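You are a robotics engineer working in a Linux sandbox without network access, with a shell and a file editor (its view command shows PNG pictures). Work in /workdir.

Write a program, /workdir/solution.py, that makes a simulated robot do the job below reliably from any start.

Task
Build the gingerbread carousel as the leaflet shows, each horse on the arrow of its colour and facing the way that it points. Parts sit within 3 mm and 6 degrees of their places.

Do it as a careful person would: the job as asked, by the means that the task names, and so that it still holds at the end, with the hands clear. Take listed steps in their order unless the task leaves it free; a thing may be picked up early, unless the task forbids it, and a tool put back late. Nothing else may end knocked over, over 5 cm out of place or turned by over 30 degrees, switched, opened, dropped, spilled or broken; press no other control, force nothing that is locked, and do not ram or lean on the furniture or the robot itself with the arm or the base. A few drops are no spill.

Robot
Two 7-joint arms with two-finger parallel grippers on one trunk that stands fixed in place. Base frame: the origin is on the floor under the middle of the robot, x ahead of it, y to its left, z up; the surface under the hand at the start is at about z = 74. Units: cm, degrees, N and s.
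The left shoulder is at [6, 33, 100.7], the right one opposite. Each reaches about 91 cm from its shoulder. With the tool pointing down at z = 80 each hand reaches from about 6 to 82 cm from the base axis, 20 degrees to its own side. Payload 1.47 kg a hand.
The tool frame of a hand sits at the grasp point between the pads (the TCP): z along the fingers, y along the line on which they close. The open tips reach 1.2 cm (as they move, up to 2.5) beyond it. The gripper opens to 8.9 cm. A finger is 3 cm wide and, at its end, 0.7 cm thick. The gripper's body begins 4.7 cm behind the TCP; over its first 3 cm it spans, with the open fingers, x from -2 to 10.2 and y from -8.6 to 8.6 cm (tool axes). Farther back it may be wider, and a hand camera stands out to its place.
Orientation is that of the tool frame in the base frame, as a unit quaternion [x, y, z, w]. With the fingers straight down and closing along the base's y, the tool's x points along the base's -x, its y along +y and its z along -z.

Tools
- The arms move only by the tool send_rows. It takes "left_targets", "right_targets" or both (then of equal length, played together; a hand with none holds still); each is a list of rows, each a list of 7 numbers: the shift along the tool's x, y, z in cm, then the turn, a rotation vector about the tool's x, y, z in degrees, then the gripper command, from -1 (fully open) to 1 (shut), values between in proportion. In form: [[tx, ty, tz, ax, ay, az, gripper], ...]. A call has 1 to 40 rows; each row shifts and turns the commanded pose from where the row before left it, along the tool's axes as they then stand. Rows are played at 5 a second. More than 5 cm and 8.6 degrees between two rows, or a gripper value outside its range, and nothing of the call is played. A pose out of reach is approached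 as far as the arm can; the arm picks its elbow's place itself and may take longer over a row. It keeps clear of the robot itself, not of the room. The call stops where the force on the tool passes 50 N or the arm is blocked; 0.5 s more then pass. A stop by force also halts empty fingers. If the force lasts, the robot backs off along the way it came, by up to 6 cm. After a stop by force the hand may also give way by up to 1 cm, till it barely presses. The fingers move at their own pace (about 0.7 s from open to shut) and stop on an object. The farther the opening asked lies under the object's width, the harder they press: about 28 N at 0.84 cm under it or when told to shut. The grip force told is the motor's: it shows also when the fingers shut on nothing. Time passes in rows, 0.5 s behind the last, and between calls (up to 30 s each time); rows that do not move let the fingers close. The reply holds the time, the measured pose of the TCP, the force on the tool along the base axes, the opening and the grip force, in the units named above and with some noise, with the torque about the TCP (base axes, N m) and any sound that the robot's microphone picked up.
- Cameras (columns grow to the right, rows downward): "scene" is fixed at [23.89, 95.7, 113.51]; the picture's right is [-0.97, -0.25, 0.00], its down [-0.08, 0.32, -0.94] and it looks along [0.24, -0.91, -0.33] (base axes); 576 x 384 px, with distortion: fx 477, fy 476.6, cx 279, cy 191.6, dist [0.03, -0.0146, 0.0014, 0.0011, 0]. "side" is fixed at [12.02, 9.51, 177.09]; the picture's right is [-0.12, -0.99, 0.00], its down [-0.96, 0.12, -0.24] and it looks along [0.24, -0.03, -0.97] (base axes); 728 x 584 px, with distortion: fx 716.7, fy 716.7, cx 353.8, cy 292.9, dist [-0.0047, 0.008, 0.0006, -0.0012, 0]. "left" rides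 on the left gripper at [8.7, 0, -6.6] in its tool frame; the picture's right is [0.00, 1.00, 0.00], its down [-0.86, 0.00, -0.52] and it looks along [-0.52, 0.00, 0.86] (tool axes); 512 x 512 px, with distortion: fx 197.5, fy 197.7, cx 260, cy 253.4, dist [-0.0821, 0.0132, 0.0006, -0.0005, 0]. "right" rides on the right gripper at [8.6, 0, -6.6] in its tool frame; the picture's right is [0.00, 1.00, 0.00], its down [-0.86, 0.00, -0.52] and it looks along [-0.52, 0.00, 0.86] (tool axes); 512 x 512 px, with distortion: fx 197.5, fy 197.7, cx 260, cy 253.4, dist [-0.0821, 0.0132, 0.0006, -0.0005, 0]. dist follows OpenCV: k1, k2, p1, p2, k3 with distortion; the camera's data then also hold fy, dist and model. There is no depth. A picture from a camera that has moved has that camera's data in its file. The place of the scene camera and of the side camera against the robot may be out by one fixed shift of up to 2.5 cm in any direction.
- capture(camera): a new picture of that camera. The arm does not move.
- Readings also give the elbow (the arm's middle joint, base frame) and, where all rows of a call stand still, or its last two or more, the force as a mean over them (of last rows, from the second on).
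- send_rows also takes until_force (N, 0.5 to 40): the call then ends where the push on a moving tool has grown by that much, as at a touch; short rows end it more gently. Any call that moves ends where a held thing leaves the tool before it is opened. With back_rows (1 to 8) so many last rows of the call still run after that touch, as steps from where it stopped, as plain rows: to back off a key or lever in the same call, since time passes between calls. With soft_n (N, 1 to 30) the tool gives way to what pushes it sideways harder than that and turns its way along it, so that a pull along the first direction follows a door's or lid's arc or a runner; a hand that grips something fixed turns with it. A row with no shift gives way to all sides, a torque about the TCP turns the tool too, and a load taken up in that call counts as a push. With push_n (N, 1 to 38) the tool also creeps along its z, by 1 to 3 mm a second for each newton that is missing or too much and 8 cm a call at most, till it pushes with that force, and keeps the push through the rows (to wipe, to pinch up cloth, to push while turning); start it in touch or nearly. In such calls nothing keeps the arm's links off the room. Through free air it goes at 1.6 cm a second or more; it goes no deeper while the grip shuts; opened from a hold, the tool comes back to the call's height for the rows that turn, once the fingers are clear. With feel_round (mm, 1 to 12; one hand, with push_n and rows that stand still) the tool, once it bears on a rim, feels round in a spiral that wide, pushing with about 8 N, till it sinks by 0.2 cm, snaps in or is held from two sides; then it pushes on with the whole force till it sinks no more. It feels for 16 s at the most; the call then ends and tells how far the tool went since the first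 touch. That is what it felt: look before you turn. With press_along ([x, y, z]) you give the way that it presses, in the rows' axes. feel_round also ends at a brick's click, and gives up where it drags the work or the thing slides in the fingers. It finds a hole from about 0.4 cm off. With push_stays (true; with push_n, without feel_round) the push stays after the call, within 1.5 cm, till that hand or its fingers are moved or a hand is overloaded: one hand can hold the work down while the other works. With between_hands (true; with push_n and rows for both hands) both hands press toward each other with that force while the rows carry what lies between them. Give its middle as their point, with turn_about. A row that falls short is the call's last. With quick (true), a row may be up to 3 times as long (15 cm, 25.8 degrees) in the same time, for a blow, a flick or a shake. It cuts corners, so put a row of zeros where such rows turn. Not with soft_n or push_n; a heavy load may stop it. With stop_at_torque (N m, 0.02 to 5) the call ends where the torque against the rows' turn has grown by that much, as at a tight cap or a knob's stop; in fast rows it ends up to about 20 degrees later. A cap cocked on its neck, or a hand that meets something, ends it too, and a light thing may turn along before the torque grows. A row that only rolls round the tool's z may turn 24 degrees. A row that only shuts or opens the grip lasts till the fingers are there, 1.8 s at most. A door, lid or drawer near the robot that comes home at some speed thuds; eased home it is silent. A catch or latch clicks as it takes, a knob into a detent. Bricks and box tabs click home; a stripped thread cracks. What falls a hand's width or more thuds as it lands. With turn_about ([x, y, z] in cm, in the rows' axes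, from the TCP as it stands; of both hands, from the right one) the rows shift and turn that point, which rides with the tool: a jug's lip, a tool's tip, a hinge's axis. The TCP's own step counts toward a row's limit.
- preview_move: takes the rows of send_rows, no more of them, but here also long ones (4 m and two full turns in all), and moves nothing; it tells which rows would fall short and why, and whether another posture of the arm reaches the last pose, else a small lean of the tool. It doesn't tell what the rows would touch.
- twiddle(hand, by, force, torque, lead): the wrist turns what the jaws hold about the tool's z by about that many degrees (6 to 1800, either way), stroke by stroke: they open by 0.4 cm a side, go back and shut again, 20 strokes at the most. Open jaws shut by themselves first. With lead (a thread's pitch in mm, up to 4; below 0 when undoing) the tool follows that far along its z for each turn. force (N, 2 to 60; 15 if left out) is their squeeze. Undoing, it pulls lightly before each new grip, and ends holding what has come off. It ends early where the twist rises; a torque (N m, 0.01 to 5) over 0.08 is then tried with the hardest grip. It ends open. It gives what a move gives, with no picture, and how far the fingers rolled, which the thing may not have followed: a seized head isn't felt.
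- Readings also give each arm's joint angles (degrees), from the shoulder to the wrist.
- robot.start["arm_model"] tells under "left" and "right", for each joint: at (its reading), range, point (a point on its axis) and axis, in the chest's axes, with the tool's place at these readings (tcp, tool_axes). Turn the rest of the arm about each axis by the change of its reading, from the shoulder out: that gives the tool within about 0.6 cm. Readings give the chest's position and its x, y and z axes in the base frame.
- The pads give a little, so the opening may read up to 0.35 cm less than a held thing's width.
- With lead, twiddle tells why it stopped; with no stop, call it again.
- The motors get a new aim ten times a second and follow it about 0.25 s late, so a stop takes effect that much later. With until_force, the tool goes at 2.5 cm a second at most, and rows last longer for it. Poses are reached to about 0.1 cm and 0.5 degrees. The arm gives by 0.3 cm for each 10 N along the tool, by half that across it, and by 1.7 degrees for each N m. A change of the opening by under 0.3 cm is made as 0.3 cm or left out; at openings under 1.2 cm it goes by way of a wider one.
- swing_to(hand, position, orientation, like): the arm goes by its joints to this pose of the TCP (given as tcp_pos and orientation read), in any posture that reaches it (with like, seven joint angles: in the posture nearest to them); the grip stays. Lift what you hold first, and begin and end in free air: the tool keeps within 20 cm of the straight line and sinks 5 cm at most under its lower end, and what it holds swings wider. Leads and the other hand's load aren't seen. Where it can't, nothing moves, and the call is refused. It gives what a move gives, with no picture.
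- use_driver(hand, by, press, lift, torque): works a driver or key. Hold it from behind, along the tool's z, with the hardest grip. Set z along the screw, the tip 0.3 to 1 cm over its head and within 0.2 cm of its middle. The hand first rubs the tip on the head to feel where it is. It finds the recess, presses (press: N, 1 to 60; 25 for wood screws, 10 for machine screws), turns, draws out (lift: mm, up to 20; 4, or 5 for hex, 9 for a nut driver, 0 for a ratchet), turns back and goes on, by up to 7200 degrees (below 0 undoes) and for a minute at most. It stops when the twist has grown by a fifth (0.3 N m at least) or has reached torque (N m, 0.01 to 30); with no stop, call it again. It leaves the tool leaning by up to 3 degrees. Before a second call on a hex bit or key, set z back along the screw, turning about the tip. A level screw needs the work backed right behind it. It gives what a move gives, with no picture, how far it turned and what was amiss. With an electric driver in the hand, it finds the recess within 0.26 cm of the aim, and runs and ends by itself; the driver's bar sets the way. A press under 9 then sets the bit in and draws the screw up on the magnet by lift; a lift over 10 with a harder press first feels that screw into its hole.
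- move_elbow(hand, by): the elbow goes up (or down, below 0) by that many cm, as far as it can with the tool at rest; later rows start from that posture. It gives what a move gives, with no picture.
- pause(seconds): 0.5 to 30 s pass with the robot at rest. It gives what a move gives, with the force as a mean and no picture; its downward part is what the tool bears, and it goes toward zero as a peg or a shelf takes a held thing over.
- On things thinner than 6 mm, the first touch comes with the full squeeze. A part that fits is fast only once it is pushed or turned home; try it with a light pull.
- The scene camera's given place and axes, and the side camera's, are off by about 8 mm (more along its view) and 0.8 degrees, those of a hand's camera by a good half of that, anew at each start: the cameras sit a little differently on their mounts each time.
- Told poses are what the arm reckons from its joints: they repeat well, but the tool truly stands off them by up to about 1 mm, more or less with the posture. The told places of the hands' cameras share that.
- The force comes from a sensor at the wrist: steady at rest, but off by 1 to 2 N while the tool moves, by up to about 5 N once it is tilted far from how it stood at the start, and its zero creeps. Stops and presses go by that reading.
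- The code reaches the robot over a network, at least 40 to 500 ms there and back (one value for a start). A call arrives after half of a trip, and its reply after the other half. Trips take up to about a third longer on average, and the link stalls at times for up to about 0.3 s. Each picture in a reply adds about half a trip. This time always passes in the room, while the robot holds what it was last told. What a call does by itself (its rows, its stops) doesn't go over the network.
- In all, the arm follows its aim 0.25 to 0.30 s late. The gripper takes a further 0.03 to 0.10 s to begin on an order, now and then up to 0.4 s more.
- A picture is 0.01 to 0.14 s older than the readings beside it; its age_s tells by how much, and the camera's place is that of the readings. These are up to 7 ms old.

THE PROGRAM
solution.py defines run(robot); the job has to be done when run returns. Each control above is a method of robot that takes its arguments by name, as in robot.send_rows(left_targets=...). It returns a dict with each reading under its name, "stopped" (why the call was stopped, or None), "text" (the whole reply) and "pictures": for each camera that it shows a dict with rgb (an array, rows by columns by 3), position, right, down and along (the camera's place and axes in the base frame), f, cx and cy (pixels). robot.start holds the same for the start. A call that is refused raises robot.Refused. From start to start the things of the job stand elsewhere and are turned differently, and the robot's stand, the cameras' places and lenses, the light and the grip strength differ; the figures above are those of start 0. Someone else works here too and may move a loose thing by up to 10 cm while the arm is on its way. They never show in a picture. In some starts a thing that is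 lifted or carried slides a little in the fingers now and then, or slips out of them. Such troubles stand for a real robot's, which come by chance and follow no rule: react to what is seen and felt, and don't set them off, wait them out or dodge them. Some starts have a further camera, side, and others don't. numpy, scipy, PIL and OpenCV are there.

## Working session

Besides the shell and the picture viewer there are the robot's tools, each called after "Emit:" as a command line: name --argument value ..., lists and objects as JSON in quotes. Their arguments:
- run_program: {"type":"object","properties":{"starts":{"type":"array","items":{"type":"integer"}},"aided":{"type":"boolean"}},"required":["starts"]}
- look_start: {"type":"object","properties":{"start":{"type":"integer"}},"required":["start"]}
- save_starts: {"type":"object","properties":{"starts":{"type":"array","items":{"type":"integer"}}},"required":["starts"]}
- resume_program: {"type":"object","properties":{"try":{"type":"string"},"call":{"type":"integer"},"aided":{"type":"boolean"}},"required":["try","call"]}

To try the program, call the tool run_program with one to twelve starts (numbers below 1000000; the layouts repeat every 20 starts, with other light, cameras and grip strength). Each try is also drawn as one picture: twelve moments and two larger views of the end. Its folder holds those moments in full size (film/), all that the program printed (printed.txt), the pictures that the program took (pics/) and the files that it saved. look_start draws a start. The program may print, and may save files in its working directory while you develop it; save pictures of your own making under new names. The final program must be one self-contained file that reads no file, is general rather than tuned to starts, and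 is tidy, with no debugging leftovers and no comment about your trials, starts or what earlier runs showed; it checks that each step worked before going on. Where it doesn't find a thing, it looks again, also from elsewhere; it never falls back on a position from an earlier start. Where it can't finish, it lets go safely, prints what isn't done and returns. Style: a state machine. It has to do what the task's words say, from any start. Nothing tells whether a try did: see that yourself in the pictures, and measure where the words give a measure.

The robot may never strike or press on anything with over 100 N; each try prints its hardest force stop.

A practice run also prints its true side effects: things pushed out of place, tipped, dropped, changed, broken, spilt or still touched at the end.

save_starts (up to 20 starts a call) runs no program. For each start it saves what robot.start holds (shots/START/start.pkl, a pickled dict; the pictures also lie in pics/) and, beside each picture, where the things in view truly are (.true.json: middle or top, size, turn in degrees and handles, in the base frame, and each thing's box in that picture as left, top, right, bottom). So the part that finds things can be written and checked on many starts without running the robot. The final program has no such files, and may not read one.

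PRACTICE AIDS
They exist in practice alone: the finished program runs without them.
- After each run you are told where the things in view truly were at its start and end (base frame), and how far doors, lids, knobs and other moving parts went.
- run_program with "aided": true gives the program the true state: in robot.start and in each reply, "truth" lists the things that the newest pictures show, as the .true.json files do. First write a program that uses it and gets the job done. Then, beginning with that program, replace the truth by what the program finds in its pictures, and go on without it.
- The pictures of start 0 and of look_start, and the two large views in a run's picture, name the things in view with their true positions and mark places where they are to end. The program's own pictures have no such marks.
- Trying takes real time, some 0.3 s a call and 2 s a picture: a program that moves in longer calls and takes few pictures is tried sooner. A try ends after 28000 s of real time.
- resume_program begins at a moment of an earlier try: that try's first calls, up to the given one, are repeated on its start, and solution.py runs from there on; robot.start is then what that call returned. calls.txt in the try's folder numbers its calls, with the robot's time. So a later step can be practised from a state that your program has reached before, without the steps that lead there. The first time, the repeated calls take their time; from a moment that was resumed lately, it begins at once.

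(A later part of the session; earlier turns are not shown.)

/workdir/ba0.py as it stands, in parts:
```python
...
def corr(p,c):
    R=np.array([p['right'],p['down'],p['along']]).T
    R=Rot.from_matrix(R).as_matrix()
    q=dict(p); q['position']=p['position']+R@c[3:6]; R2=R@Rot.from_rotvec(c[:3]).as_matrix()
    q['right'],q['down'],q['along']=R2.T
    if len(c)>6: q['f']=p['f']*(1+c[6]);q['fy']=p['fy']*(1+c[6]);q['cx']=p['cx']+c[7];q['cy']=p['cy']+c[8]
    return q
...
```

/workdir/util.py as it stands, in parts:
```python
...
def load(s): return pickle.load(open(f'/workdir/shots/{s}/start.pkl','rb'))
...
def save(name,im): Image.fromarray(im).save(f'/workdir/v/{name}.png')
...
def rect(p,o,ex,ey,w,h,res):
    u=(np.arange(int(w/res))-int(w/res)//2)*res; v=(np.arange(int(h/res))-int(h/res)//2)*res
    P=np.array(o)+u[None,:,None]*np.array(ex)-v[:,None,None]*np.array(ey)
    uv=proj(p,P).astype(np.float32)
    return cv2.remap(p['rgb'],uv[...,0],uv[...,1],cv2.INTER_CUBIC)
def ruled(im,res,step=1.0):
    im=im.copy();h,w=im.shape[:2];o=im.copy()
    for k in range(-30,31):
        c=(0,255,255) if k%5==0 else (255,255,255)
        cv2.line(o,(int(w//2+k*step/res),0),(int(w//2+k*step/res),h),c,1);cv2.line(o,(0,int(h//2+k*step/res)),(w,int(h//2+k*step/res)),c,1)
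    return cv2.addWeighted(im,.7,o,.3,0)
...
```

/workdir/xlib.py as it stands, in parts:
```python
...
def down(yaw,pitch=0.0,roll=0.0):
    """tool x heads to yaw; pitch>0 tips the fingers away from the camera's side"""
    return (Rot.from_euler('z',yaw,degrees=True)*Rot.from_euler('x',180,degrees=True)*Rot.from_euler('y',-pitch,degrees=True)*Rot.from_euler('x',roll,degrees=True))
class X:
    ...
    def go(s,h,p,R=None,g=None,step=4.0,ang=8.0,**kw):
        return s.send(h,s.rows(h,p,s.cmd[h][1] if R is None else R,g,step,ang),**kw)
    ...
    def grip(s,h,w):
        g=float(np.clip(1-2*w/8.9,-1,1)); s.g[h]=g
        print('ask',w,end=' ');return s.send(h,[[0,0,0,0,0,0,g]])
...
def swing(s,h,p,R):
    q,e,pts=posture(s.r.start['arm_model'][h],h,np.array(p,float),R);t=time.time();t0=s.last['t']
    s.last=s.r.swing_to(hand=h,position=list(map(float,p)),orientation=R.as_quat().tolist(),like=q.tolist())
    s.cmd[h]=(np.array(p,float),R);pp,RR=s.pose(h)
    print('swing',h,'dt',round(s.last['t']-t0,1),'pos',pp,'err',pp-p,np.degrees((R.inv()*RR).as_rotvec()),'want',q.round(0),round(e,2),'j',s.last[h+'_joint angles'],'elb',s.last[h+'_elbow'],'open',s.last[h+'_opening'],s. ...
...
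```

Emit:
run_program --starts '[0,1]' --aided true

```text
start 0: the program ran to its end; ended at 344 s after 243 calls; force stops 0; side effects: horse blue broken; ginger column broken; ginger cone broken; picture: runs/005_start0/film.png
truly, at the start (base frame, cm): gingerbread base middle [48.2, 13.0, 76.9], turned -90.0 degrees; pink gingerbread horse middle [51.2, -20.2, 79.0], turned 180.0 degrees; blue gingerbread horse middle [51.2, -4.6, 79.0], turned 0.0 degrees; green gingerbread horse middle [51.2, -25.4, 79.0], turned 0.0 degrees; yellow gingerbread horse middle [51.2, -9.8, 79.0], turned 180.0 degrees; purple gingerbread horse middle [51.2, -15.0, 79.0], turned 0.0 degrees; wafer column middle [33.7, 29.5, 80.8], turned -90.0 degrees; candy stick middle [36.7, -8.6, 82.6], turned -90.0 degrees; gumdrop middle [31.5, 23.4, 76.5], turned -90.0 degrees; candy stick middle [36.7, -13.2, 82.6], turned -90.0 degrees; gumdrop middle [31.5, 18.2, 76.5], turned -90.0 degrees; candy stick middle [36.7, -17.8, 82.6], turned -90.0 degrees; gumdrop middle [31.5, 13.0, 76.5], turned -90.0 degrees; candy stick middle [36.7, -22.4, 82.6], turned -90.0 degrees; gumdrop middle [31.5, 7.8, 76.5], turned -90.0 degrees; candy stick middle [36.7, -27.0, 82.6], turned -90.0 degrees
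truly, at the end (base frame, cm): gingerbread base middle [48.2, 13.0, 76.9], turned -90.0 degrees; pink gingerbread horse middle [51.2, -20.2, 79.0], turned 180.0 degrees; blue gingerbread horse middle [-775.0, 425.0, -5997.0], turned 0.0 degrees; green gingerbread horse middle [51.2, -25.4, 79.0], turned 0.0 degrees; yellow gingerbread horse middle [51.2, -9.8, 79.0], turned 180.0 degrees; purple gingerbread horse middle [51.2, -15.0, 79.0], turned 0.0 degrees; wafer column middle [-775.0, 825.0, -5994.6], turned -90.0 degrees; candy stick middle [41.3, -17.0, 81.2], turned -90.0 degrees; gumdrop middle [31.5, 23.4, 76.5], turned -90.0 degrees; candy stick middle [36.7, -13.2, 82.6], turned -90.0 degrees; gumdrop middle [31.5, 18.2, 76.5], turned -90.0 degrees; candy stick middle [36.7, -17.8, 82.6], turned -90.0 degrees; gumdrop middle [31.5, 13.0, 76.5], turned -90.0 degrees; candy stick middle [36.7, -22.4, 82.6], turned -90.0 degrees; gumdrop middle [31.5, 7.8, 76.5], turned -90.0 degrees; candy stick middle [36.7, -27.0, 82.6], turned -90.0 degrees

col
ask 5 send left 1 {} t 255.7 pos [31.47 12.96 93.02] err [-0.03 -0.04  0.02] [ 0.   -0.11 -0.  ] F [0.4, -0.4, 0.2] open 4.99 0.0 elb 37.9  []
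swing left dt 1.8 pos [33.69 29.54 93.04] err [-0.01  0.04  0.04] [-0.23 -0.11 -0.11] want [  7. -37.  -0. 156.  -0.  61.   7.] 0.0 j [7.3, -37.0, -0.3, 155.5, 0.0, 61.6, 7.1] elb [-7.31, 34.71, 127.29] open 4.99 None 1.5
send left 2 {} t 259.2 pos [33.72 29.5  87.18] err [ 0.02  0.   -0.02] [ 0.   -0.11 -0.  ] F [0.9, -0.4, -0.5] open 4.99 0.1 elb 34.3  []
send left 1 {'until_force': 3} t 261.2 pos [33.7  29.52 84.2 ] err [0.   0.02 0.  ] [0. 0. 0.] F [0.8, -0.5, -0.2] open 4.99 0.0 elb 33.99  []
GRIP 3.6 [(3.6, 0.0), (3.6, 0.0), (3.6, 0.0)]
GRIP 3.5 [(3.6, 2.1), (3.6, 1.9), (3.6, 1.7)]
GRIP 3.4 [(3.6, 5.0), (3.6, 4.8), (3.6, 4.9)]
GRIP 3.3 [(3.6, 5.6), (3.6, 5.2), (3.6, 5.3)]
GRIP 3.2 [(3.24, 0.0, 'CRASH'), (3.24, 0.0), (3.24, 0.0)]
ask 5 send left 1 {} t 288.7 pos [33.62 29.5  84.24] err [-0.08  0.    0.04] [0.   0.11 0.  ] F [0.5, -0.4, 0.2] open 5.04 0.1 elb 34.1  []
send left 3 {} t 290.1 pos [33.65 29.54 92.93] err [-0.05  0.04 -0.07] [0.   0.23 0.  ] F [-0.1, -0.4, 0.0] open 5.04 0.0 elb 34.72  []
roof
ask 5.4 send left 1 {} t 292.1 pos [33.66 29.53 92.93] err [-0.04  0.03 -0.07] [0.   0.11 0.  ] F [0.4, -0.5, 0.1] open 5.44 0.1 elb 34.71  []
swing left dt 2.5 pos [48.15 42.89 92.99] err [-0.05 -0.11 -0.01] [-0.11  0.    0.  ] want [-13.  -4.  -0. 128.   0.  56. -13.] 0.0 j [-12.9, -4.5, -0.4, 128.4, 0.1, 56.1, -13.3] elb [8.8, 33.69, 130.3] open 5.44 None 1.5
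send left 3 {} t 297.2 pos [48.22 42.99 81.82] err [ 0.02 -0.01  0.02] [-0.11 -0.    0.11] F [0.0, -0.5, -0.3] open 5.44 0.1 elb 34.99  []
send left 1 {'until_force': 3} t 299.3 pos [48.25 43.03 78.84] err [0.05 0.03 0.04] [-0.11  0.    0.  ] F [0.5, -0.7, 0.5] open 5.44 0.1 elb 35.53  []
GRIP 3.9 [(3.96, 0.8), (3.96, 1.3), (3.96, 1.2)]
GRIP 3.8 [(3.92, 4.0), (3.89, 3.4), (3.89, 3.5)]
GRIP 3.7 [(3.89, 4.7), (3.89, 4.5), (3.89, 4.6)]
GRIP 3.6 [(3.84, 8.1), (3.84, 7.1), (3.84, 7.5)]
GRIP 3.5 [(3.79, 11.2), (3.79, 10.1), (3.79, 10.5)]
GRIP 3.4 [(3.79, 11.1), (3.79, 10.7), (3.79, 11.0)]
GRIP 3.3 [(3.76, 14.5), (3.76, 13.9), (3.76, 13.3)]
GRIP 3.2 [(3.76, 16.6), (3.76, 15.6), (3.76, 15.9)]
ask 5.4 send left 1 {} t 342.1 pos [48.21 43.03 78.86] err [0.01 0.03 0.06] [0. 0. 0.] F [0.4, -0.5, 0.1] open 5.4 0.1 elb 35.53  []
send left 4 {} t 343.7 pos [48.23 43.05 92.99] err [ 0.03  0.05 -0.01] [0.   0.11 0.  ] F [0.8, -0.5, 0.0] open 5.4 0.0 elb 33.69  []

start 1: the program ran to its end; ended at 333 s after 250 calls; force stops 0; side effects: ginger column broken; picture: runs/005_start1/film.png
truly, at the start (base frame, cm): gingerbread base middle [48.6, 1.4, 76.9], turned -90.0 degrees; pink gingerbread horse middle [51.8, -31.8, 79.0], turned -180.0 degrees; blue gingerbread horse middle [51.7, -16.2, 79.0], turned 0.0 degrees; green gingerbread horse middle [51.8, -37.0, 79.0], turned 0.0 degrees; yellow gingerbread horse middle [51.7, -21.4, 79.0], turned -180.0 degrees; purple gingerbread horse middle [51.7, -26.6, 79.0], turned 0.0 degrees; wafer column middle [33.9, 17.8, 80.8], turned -90.0 degrees; candy stick middle [37.2, -20.3, 82.6], turned -90.0 degrees; gumdrop middle [31.8, 11.7, 76.5], turned -90.0 degrees; candy stick middle [37.2, -24.9, 82.6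], turned -90.0 degrees; gumdrop middle [31.8, 6.5, 76.5], turned -90.0 degrees; candy stick middle [37.3, -29.5, 82.6], turned -90.0 degrees; gumdrop middle [31.9, 1.3, 76.5], turned -90.0 degrees; candy stick middle [37.3, -34.1, 82.6], turned -90.0 degrees; gumdrop middle [31.9, -3.9, 76.5], turned -90.0 degrees; candy stick middle [37.3, -38.7, 82.6], turned -90.0 degrees
truly, at the end (base frame, cm): gingerbread base middle [48.6, 1.4, 76.9], turned -90.0 degrees; pink gingerbread horse middle [51.8, -31.8, 79.0], turned -180.0 degrees; blue gingerbread horse middle [51.7, -16.1, 79.0], turned 1.0 degrees; green gingerbread horse middle [51.8, -37.0, 79.0], turned 0.0 degrees; yellow gingerbread horse middle [51.7, -21.4, 79.0], turned -180.0 degrees; purple gingerbread horse middle [51.7, -26.6, 79.0], turned 0.0 degrees; wafer column middle [-775.0, 820.0, -5994.6], turned -90.0 degrees; candy stick middle [41.7, -28.6, 81.2], turned -89.0 degrees; gumdrop middle [31.8, 11.7, 76.5], turned -90.0 degrees; candy stick middle [37.2, -24.9, 82.6], turned -90.0 degrees; gumdrop middle [31.8, 6.5, 76.5], turned -90.0 degrees; candy stick middle [37.3, -29.5, 82.6], turned -90.0 degrees; gumdrop middle [31.9, 1.3, 76.5], turned -90.0 degrees; candy stick middle [37.3, -34.1, 82.6], turned -90.0 degrees; gumdrop middle [31.9, -3.9, 76.5], turned -90.0 degrees; candy stick middle [37.3, -38.7, 82.6], turned -90.0 degrees
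 252.3 pos [31.89  1.27 93.01] err [-0.01 -0.01  0.01] [ 0.    0.   -0.05] F [-0.2, 0.0, 0.0] open 5.0 0.1 elb 32.31  []
swing left dt 1.5 pos [34.02 17.87 93.04] err [0.04 0.07 0.04] [-0.11  0.11 -0.16] want [ 29. -28.  -0. 149.   0.  58.  29.] 0.0 j [29.0, -27.8, -0.6, 149.4, -0.2, 58.3, 29.2] elb [-1.88, 37.4, 129.1] open 5.0 None 1.2
send left 2 {} t 255.2 pos [34.07 17.74 87.25] err [ 0.09 -0.06  0.05] [ 0.11  0.   -0.16] F [0.1, -0.1, -0.5] open 5.0 0.0 elb 35.81  []
send left 1 {'until_force': 3} t 257.2 pos [34.01 17.79 84.24] err [ 0.03 -0.01  0.04] [-0.    0.11 -0.16] F [-0.5, -0.2, -0.2] open 5.0 0.0 elb 34.7  []
GRIP 3.6 [(3.6, 0.6), (3.6, 0.1), (3.6, 0.4)]
GRIP 3.5 [(3.6, 1.4), (3.6, 1.7), (3.6, 1.9)]
GRIP 3.4 [(3.6, 4.9), (3.6, 4.8), (3.6, 4.4)]
GRIP 3.3 [(3.6, 5.9), (3.6, 5.6), (3.6, 4.8)]
GRIP 3.2 [(3.23, 0.1, 'CRASH'), (3.23, 0.0), (3.23, 0.0)]
ask 5 send left 1 {} t 282.6 pos [34.01 17.79 84.25] err [ 0.03 -0.01  0.05] [-0.    0.11 -0.16] F [-0.5, -0.2, 0.0] open 5.03 0.0 elb 34.7  []
send left 3 {} t 284.0 pos [33.97 17.82 92.99] err [-0.01  0.02 -0.01] [-0.    0.23 -0.16] F [-0.1, -0.2, 0.3] open 5.03 0.0 elb 37.29  []
roof
ask 5.4 send left 1 {} t 285.8 pos [33.99 17.8  92.99] err [ 0.01  0.   -0.01] [-0.    0.11 -0.16] F [-0.1, 0.0, 0.1] open 5.44 0.1 elb 37.2  []
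swing left dt 1.5 pos [48.44 31.48 93.07] err [0.05 0.08 0.07] [-0.23  0.11 -0.16] want [  2.  -6.  -0. 130.   0.  56.   3.] 0.0 j [3.2, -6.1, -1.2, 130.0, 0.0, 56.0, 2.6] elb [8.12, 32.98, 130.4] open 5.44 None 1.0
send left 3 {} t 288.9 pos [48.31 31.37 81.8 ] err [-0.08 -0.03  0.  ] [ 0.   -0.11 -0.16] F [-0.5, -0.2, 0.2] open 5.44 0.0 elb 32.61  []
send left 1 {'until_force': 3} t 290.9 pos [48.42 31.41 78.84] err [0.03 0.01 0.04] [-0.    0.11 -0.16] F [-0.4, -0.1, 0.0] open 5.44 0.2 elb 32.52  []
GRIP 3.9 [(3.94, 1.0), (3.94, 0.9), (3.94, 0.6)]
GRIP 3.8 [(3.91, 4.1), (3.88, 2.7), (3.88, 3.1)]
GRIP 3.7 [(3.88, 5.6), (3.88, 4.6), (3.88, 4.5)]
GRIP 3.6 [(3.84, 7.8), (3.84, 7.4), (3.84, 6.7)]
GRIP 3.5 [(3.84, 8.7), (3.81, 7.6), (3.81, 8.1)]
GRIP 3.4 [(3.81, 11.3), (3.81, 10.0), (3.81, 10.7)]
GRIP 3.3 [(3.77, 13.9), (3.77, 13.2), (3.77, 13.0)]
GRIP 3.2 [(3.77, 15.0), (3.77, 14.4), (3.77, 14.3)]
ask 5.4 send left 1 {} t 331.2 pos [48.41 31.41 78.78] err [ 0.02  0.01 -0.02] [-0.    0.11 -0.16] F [0.1, 0.0, -0.1] open 5.44 0.1 elb 32.51  []
send left 4 {} t 332.8 pos [48.4  31.39 93.09] err [ 0.01 -0.01  0.09] [-0.12  0.34 -0.05] F [0.2, -0.1, -0.1] open 5.44 0.1 elb 33.01  []
```

```bash
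cd /workdir; for s in 0 1; do grep -E "^(GRIP|horse|star|cone|gum|col)|crash|stopped" runs/005_start$s/printed.txt | sed '/^col/,$d' | sed -E 's/ +/ /g; s/err.*F /F/; s/stopped.*/STOP/' | cut -c1-150; done
```

```text
horse
GRIP 0.9 [(0.96, 0.0), (0.96, 0.1), (0.96, 0.0)]
GRIP 0.85 [(0.92, 0.1), (0.92, 0.1), (0.92, 0.1)]
GRIP 0.8 [(0.89, 0.9), (0.89, 1.3), (0.89, 0.9)]
GRIP 0.75 [(0.89, 3.4), (0.89, 2.7), (0.89, 3.2)]
GRIP 0.7 [(0.89, 3.6), (0.89, 4.0), (0.89, 3.3)]
GRIP 0.65 [(1.08, 23.2, 'CRASH'), (1.08, 17.2), (1.08, 17.0)]
star
GRIP 0.95 [(1.0, 0.7), (1.0, 0.7), (1.0, 0.3)]
GRIP 0.9 [(1.0, 0.4), (1.0, 1.8), (1.0, 1.8)]
GRIP 0.85 [(1.0, 17.3), (1.0, 17.1), (1.0, 17.3)]
GRIP 0.8 [(1.0, 5.4), (1.0, 4.8), (1.0, 5.5)]
GRIP 0.7 [(1.0, 7.4), (1.0, 5.8), (1.0, 6.5)]
GRIP 0.9 [(0.89, 0.0), (0.89, 0.0), (0.89, 0.1)]
GRIP 0.8 [(0.79, 0.8), (0.79, 0.5), (0.79, 0.9)]
GRIP 0.7 [(0.79, 19.7), (0.79, 19.8), (0.79, 18.9)]
send right 10 {'until_force': 2} t 134.4 pos [36.73 -4.01 84.05] F[-0.2, 0.0, 0.0] open 0.79 19.9 elb -29.1 STOP
GRIP 0.65 [(0.79, 4.3), (0.79, 3.7), (0.79, 4.1)]
GRIP 0.6 [(0.79, 6.0), (0.79, 5.7), (0.79, 5.5)]
cone
GRIP 5.4 [(5.4, 0.0), (5.4, 0.1), (5.4, 0.0)]
GRIP 5.3 [(5.28, 0.1), (5.28, 0.0), (5.28, 0.1)]
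GRIP 5.2 [(5.21, 0.1), (5.21, 0.2), (5.21, 0.8)]
GRIP 5.1 [(5.21, 2.6), (5.21, 2.6), (5.21, 2.2)]
send left 12 {'until_force': 2} t 202.4 pos [32.32 38.96 78.06] F[0.6, -0.6, 0.3] open 5.21 2.3 elb 32.71 STOP
GRIP 5.0 [(5.21, 4.4), (5.21, 4.4), (5.21, 5.1)]
GRIP 4.9 [(4.88, 0.0, 'CRASH'), (4.88, 0.1), (4.88, 0.1)]
gum
GRIP 2.3 [(2.28, 0.0), (2.28, 0.0), (2.28, 0.1)]
GRIP 2.2 [(2.23, 1.8), (2.23, 1.7), (2.23, 2.4)]
GRIP 2.1 [(2.23, 3.8), (2.23, 3.1), (2.23, 3.5)]
GRIP 2.0 [(2.23, 5.9), (2.23, 5.0), (2.23, 5.1)]
GRIP 1.9 [(2.23, 10.7), (2.23, 10.7), (2.23, 10.8)]
horse
GRIP 0.9 [(0.95, 0.0), (0.95, 0.2), (0.95, 0.1)]
GRIP 0.85 [(0.92, 0.1), (0.92, 0.1), (0.92, 0.0)]
GRIP 0.8 [(0.88, 1.0), (0.88, 0.6), (0.88, 0.8)]
GRIP 0.75 [(0.88, 3.0), (0.88, 3.4), (0.88, 3.0)]
GRIP 0.7 [(0.88, 4.0), (0.88, 3.7), (0.88, 3.8)]
GRIP 0.65 [(0.88, 4.2), (0.88, 4.1), (0.88, 4.0)]
GRIP 0.6 [(0.88, 9.1), (0.88, 8.6), (0.88, 8.7)]
star
GRIP 0.95 [(0.99, 0.1), (0.99, 0.1), (0.99, 0.1)]
GRIP 0.9 [(0.99, 3.2), (0.99, 3.3), (0.99, 3.4)]
GRIP 0.85 [(0.99, 28.1), (0.99, 28.1), (0.99, 28.4)]
GRIP 0.8 [(0.99, 5.9), (0.99, 6.0), (0.99, 5.5)]
GRIP 0.7 [(0.99, 6.9), (0.99, 7.4), (0.99, 6.5)]
GRIP 0.9 [(0.88, 0.1), (0.88, 0.0), (0.88, 0.0)]
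GRIP 0.8 [(0.82, 1.0), (0.82, 1.2), (0.82, 0.7)]
GRIP 0.7 [(0.82, 20.3), (0.82, 20.6), (0.82, 20.0)]
send right 10 {'until_force': 2} t 158.4 pos [ 37.21 -15.65 82.31] F[0.2, 0.2, 0.4] open 0.82 20.4 elb -30.1 STOP
GRIP 0.65 [(0.82, 4.3), (0.82, 4.3), (0.82, 4.0)]
GRIP 0.6 [(0.82, 5.4), (0.82, 5.7), (0.82, 5.6)]
cone
send left 1 {'until_force': 3} t 178.4 pos [32.42 27.34 81. ] F[-0.1, 0.1, 0.3] open 6.6 0.0 elb 34.11 STOP
GRIP 5.4 [(5.41, 0.1), (5.41, 0.5), (5.41, 0.3)]
GRIP 5.3 [(5.3, 0.2), (5.3, 0.1), (5.3, 0.2)]
GRIP 5.2 [(5.2, 0.4), (5.2, 0.3), (5.2, 0.3)]
GRIP 5.1 [(5.13, 0.0), (5.13, 0.1), (5.13, 0.2)]
GRIP 5.0 [(5.0, 0.0), (5.0, 0.5), (5.0, 0.1)]
GRIP 4.9 [(4.93, 0.1), (4.93, 0.0), (4.93, 0.0)]
GRIP 4.8 [(4.79, 0.4), (4.79, 0.1), (4.79, 0.3)]
gum
GRIP 2.3 [(2.31, 0.0), (2.31, 0.0), (2.31, 0.1)]
GRIP 2.2 [(2.24, 0.8), (2.24, 1.2), (2.24, 0.4)]
GRIP 2.1 [(2.24, 4.5), (2.24, 5.0), (2.24, 4.7)]
GRIP 2.0 [(2.24, 5.4), (2.24, 5.5), (2.24, 5.8)]
GRIP 1.9 [(2.24, 8.3), (2.24, 8.0), (2.24, 8.0)]
```

```bash
cd /workdir
cat > t.py <<'E'
from ba0 import *
L=pickle.load(open('runs/005_start0/log.pkl','rb')); L1=pickle.load(open('runs/005_start1/log.pkl','rb')); C=pickle.load(open('cal1.pkl','rb'))
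cl=np.array([0,0,0,0.05,-0.03,-0.145])
def Q(t): p=[p for p in L if p['tag']==t][0]; return corr(p,C['right'][18:] if p['cam']=='right' else cl)
def Q1(t): return [p for p in L1 if p['tag']==t][0]
r=0.0125
a=rect(Q1('horse side'),[44,-7.55,101],[1,0,0],[0,0,1],7,7,r)
b=rect(Q1('horse edge'),[44,-8,101],[1,0,0],[0,0,1],3,7,r)
c=rect(Q('stick side'),[44,-8,101],[1,0,0],[0,0,1],2,7,r)
d=rect(Q('star side'),[44,-7.6,101],[1,0,0],[0,0,1],5,7,r)
e=np.hstack([ruled(i,r) for i in (a,b,c,d)])
R=Rot.from_euler('x',-40,degrees=True)
a=rect(Q('cone side'),[44,12,105],[1,0,0],[0,0,1],7,7,r)
b=rect(Q('cone under'),np.array([44,12,106])+R.apply([0,0,-2.7]),[1,0,0],R.apply([0,1,0]),7,7,r)
c=rect(Q1('star side'),[44,-7.6,101],[1,0,0],[0,0,1],3,7,r)
f=np.hstack([ruled(i,r) for i in (a,b,c)])
save('a',np.vstack([e,f]))
E
python t.py
cat > e5.py <<'E'
def run(robot):
    x=X(robot)
    T=x.r.start['truth']; B=np.array(T[0]['centre']); 
    g=[t for t in T if t['name'].startswith('green')][0]['centre']; c=[t for t in T if t['name'].startswith('wafer')][0]['centre']
    a=np.arctan2(c[1]-g[1],c[0]-g[0])-np.arctan2(54.9,-17.5)
    def W(dx,dy): return (B+Rot.from_euler('z',a).apply([dx,dy,0]))[:2]
    D=down(np.degrees(a)); h='right'
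    G=lambda w,d=0:[[0,0,d,0,0,0,1-2*w/8.9]]
    def S(rows):
        r=x.r.send_rows(right_targets=rows); x.last=r; return r
    def seq(w,wide,mode):
        S(G(wide)); t=x.last['t']
        if mode==0: r=S(G(w))
        if mode==1: r=S(G(w,0.01)+G(w,-0.01)+G(w,0.01)+G(w,-0.01))
        if mode==2: r=S(G(1.25)*3+G(w)*3)
        return '%.3f:%.2f/%.1f/%.1fs'%(w,r['right_opening'],r['right_grip_force'],r['t']-t)
    x.grip('right',2.5)
    x.swing('right',[*W(-11.5,-21.6),94],D); x.go('right',[*W(-11.5,-21.6),88.5]);
    for wide,mode in [(1.6,0),(2.5,0),(1.6,1),(1.6,2),(1.6,0)]:
        print(wide,mode,' '.join(seq(w,wide,mode) for w in np.arange(0.925,0.59,-0.025)))
    x.grip('right',2.5); x.go('right',[*W(-11.5,-21.6),98])
E
cat xlib.py e5.py > solution.py
```

```text
(no output)
```

View /workdir/v/a.png

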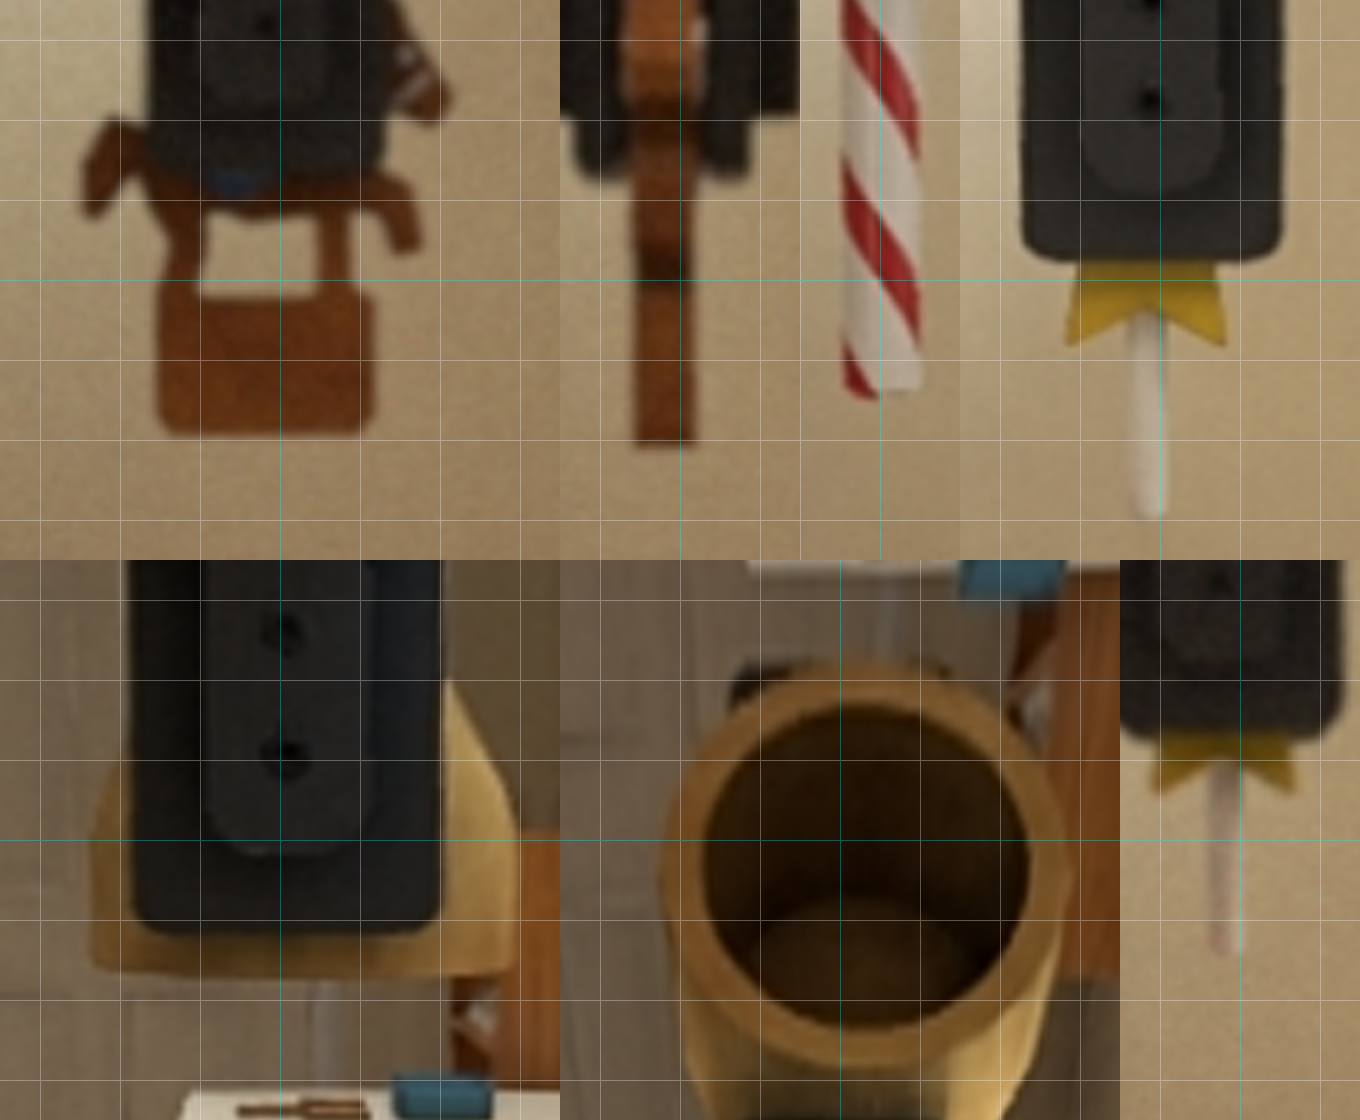

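Emit:
run_program --starts '[2]' --aided true

```text
start 2: the program ran to its end; ended at 181 s after 145 calls; force stops 0; side effects: none; picture: runs/006_start2/film.png
truly, at the start (base frame, cm): gingerbread base middle [48.6, 12.7, 76.9], turned -90.0 degrees; pink gingerbread horse middle [51.8, -20.5, 79.0], turned -180.0 degrees; blue gingerbread horse middle [51.7, -4.9, 79.0], turned 0.0 degrees; green gingerbread horse middle [51.8, -25.7, 79.0], turned 0.0 degrees; yellow gingerbread horse middle [51.7, -10.1, 79.0], turned -180.0 degrees; purple gingerbread horse middle [51.8, -15.3, 79.0], turned 0.0 degrees; wafer column middle [34.1, 29.1, 80.8], turned -90.0 degrees; candy stick middle [37.2, -9.0, 82.6], turned -90.0 degrees; gumdrop middle [31.9, 23.0, 76.5], turned -90.0 degrees; candy stick middle [37.2, -13.6, 82.6], turned -90.0 degrees; gumdrop middle [31.9, 17.8, 76.5], turned -90.0 degrees; candy stick middle [37.3, -18.2, 82.6], turned -90.0 degrees; gumdrop middle [31.9, 12.6, 76.5], turned -90.0 degrees; candy stick middle [37.3, -22.8, 82.6], turned -90.0 degrees; gumdrop middle [32.0, 7.4, 76.5], turned -90.0 degrees; candy stick middle [37.3, -27.4, 82.6], turned -90.0 degrees
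truly, at the end (base frame, cm): gingerbread base middle [48.6, 12.7, 76.9], turned -90.0 degrees; pink gingerbread horse middle [51.8, -20.5, 79.0], turned -180.0 degrees; blue gingerbread horse middle [51.7, -4.9, 79.0], turned 0.0 degrees; green gingerbread horse middle [51.8, -25.7, 79.0], turned 0.0 degrees; yellow gingerbread horse middle [51.7, -10.1, 79.0], turned -180.0 degrees; purple gingerbread horse middle [51.8, -15.3, 79.0], turned 0.0 degrees; wafer column middle [34.1, 29.1, 80.8], turned -90.0 degrees; candy stick middle [37.2, -9.0, 82.6], turned -90.0 degrees; gumdrop middle [31.9, 23.0, 76.5], turned -90.0 degrees; candy stick middle [37.2, -13.6, 82.6], turned -90.0 degrees; gumdrop middle [31.9, 17.8, 76.5], turned -90.0 degrees; candy stick middle [37.3, -18.2, 82.6], turned -90.0 degrees; gumdrop middle [31.9, 12.6, 76.5], turned -90.0 degrees; candy stick middle [37.3, -22.8, 82.6], turned -90.0 degrees; gumdrop middle [32.0, 7.4, 76.5], turned -90.0 degrees; candy stick middle [37.3, -27.4, 82.6], turned -90.0 degrees
ask 2.5 send right 1 {} t 1.5 pos [ 38.85  -4.83 105.22] err [-0.01 -0.02 -0.02] [-0.    0.11  0.11] F [-0.1, 0.1, -0.1] open 2.45 0.2 elb -32.42  []
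swing right dt 4.2 pos [37.17 -8.96 93.98] err [-0.01 -0.02 -0.02] [-0.11 -0.   -0.01] want [  1. -16.  35. 135.  10.  58.  29.] 0.0 j [2.9, -15.1, 32.9, 134.8, 9.5, 58.4, 29.7] elb [2.51, -30.3, 130.11] open 2.45 None 3.4
send right 2 {} t 6.7 pos [37.16 -8.91 88.48] err [-0.02  0.03 -0.02] [-0.11 -0.11 -0.12] F [0.2, 0.2, 0.3] open 2.45 0.1 elb -30.01  []
1.6 0 0.925:0.99/1.5/1.0s 0.900:0.99/0.0/1.1s 0.875:0.99/4.0/1.0s 0.850:0.99/27.8/1.2s 0.825:0.99/6.0/1.0s 0.800:0.99/15.2/1.3s 0.775:0.99/4.6/1.1s 0.750:0.99/6.0/1.1s 0.725:0.99/7.1/1.0s 0.700:0.99/7.2/1.0s 0.675:0.99/16.9/1.0s 0.650:0.99/8.9/1.1s 0.625:0.99/17.9/1.1s 0.600:0.99/17.5/1.0s
2.5 0 0.925:0.99/0.3/1.0s 0.900:0.99/1.6/1.7s 0.875:0.99/1.2/1.8s 0.850:0.99/4.9/1.0s 0.825:0.99/14.8/1.2s 0.800:0.99/4.7/1.0s 0.775:0.99/6.3/1.1s 0.750:0.99/7.9/1.1s 0.725:0.99/7.4/1.0s 0.700:0.99/7.6/1.0s 0.675:0.99/17.7/1.6s 0.650:0.99/9.5/1.0s 0.625:0.99/17.0/1.6s 0.600:0.99/17.6/1.1s
1.6 1 0.925:0.99/0.1/1.7s 0.900:0.99/0.5/1.6s 0.875:0.99/4.6/1.6s 0.850:0.99/28.2/1.8s 0.825:0.99/6.0/1.6s 0.800:0.99/14.5/1.8s 0.775:0.99/4.4/1.6s 0.750:0.99/6.4/1.7s 0.725:0.99/7.1/1.7s 0.700:0.99/7.1/1.6s 0.675:0.99/17.7/1.6s 0.650:0.99/9.9/1.6s 0.625:0.99/17.0/1.7s 0.600:0.99/17.9/1.7s
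1.6 2 0.925:0.99/0.5/1.8s 0.900:0.99/1.3/1.8s 0.875:0.99/4.6/1.8s 0.850:0.99/27.8/1.8s 0.825:0.99/5.7/2.0s 0.800:0.99/14.7/2.3s 0.775:0.99/4.0/1.9s 0.750:0.99/6.8/2.0s 0.725:0.99/7.6/2.0s 0.700:0.99/7.1/2.0s 0.675:0.99/17.2/2.1s 0.650:0.99/9.5/2.0s 0.625:0.99/17.2/1.8s 0.600:0.99/17.9/2.0s
1.6 0 0.925:0.99/0.6/1.1s 0.900:0.99/24.2/1.1s 0.875:0.99/4.8/1.8s 0.850:0.99/28.2/1.3s 0.825:0.99/5.8/1.1s 0.800:0.99/15.3/1.2s 0.775:0.99/4.6/1.0s 0.750:0.99/6.5/1.0s 0.725:0.99/7.0/1.1s 0.700:0.99/7.6/1.1s 0.675:0.99/17.3/1.1s 0.650:0.99/9.1/1.0s 0.625:0.99/16.9/1.0s 0.600:0.99/17.9/1.1s
ask 2.5 send right 1 {} t 179.4 pos [37.16 -8.96 88.42] err [-0.02 -0.02 -0.08] [-0.11 -0.   -0.12] F [0.0, 0.0, 0.2] open 2.48 0.1 elb -30.01  []
send right 3 {} t 180.7 pos [37.16 -8.97 97.94] err [-0.02 -0.03 -0.06] [-0.11 -0.   -0.12] F [0.1, 0.2, -0.1] open 2.48 0.1 elb -30.59  []
```

```bash
cd /workdir
cat > e6.py <<'E'
def run(robot):
    x=X(robot)
    T=x.r.start['truth']; B=np.array(T[0]['centre']); 
    g=[t for t in T if t['name'].startswith('green')][0]['centre']; c=[t for t in T if t['name'].startswith('wafer')][0]['centre']
    a=np.arctan2(c[1]-g[1],c[0]-g[0])-np.arctan2(54.9,-17.5)
    def W(dx,dy): return (B+Rot.from_euler('z',a).apply([dx,dy,0]))[:2]
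    D=down(np.degrees(a)); h='right'
    G=lambda w,d=0:[[0,0,d,0,0,0,1-2*w/8.9]]
    def S(rows):
        r=x.r.send_rows(right_targets=rows); x.last=r; return r
    def seq(w,wide):
        r=S(G(wide)+G(w))
        return '%.2f:%.0f%s'%(w,r['right_grip_force'],'X' if 'crash' in r['text'] else '')
    import builtins; pr=builtins.print; out=[]
    x.grip('right',2.0)
    x.swing('right',[*W(3,-17.6),92],D)
    k=0
    def goto(k):
        x.grip('right',2.0); p=x.cmd['right'][0]; x.go('right',[p[0],p[1],88]); x.go('right',[*W(3,-17.6-5.2*k),88]); x.go('right',[*W(3,-17.6-5.2*k),81.3])
    goto(0)
    for rep in range(2):
        o=[]
        for w in np.arange(0.80,0.655,-0.01):
            o.append(seq(w,2.0))
            if 'X' in o[-1]:
                k+=1
                if k==5: break
                goto(k)
        out.append(' '.join(o))
        k+=1
        if k>=5 or rep: break
        goto(k)
    print('\n'.join('RES '+o for o in out))
E
cat xlib.py e6.py > solution.py
```

```text
(no output)
```

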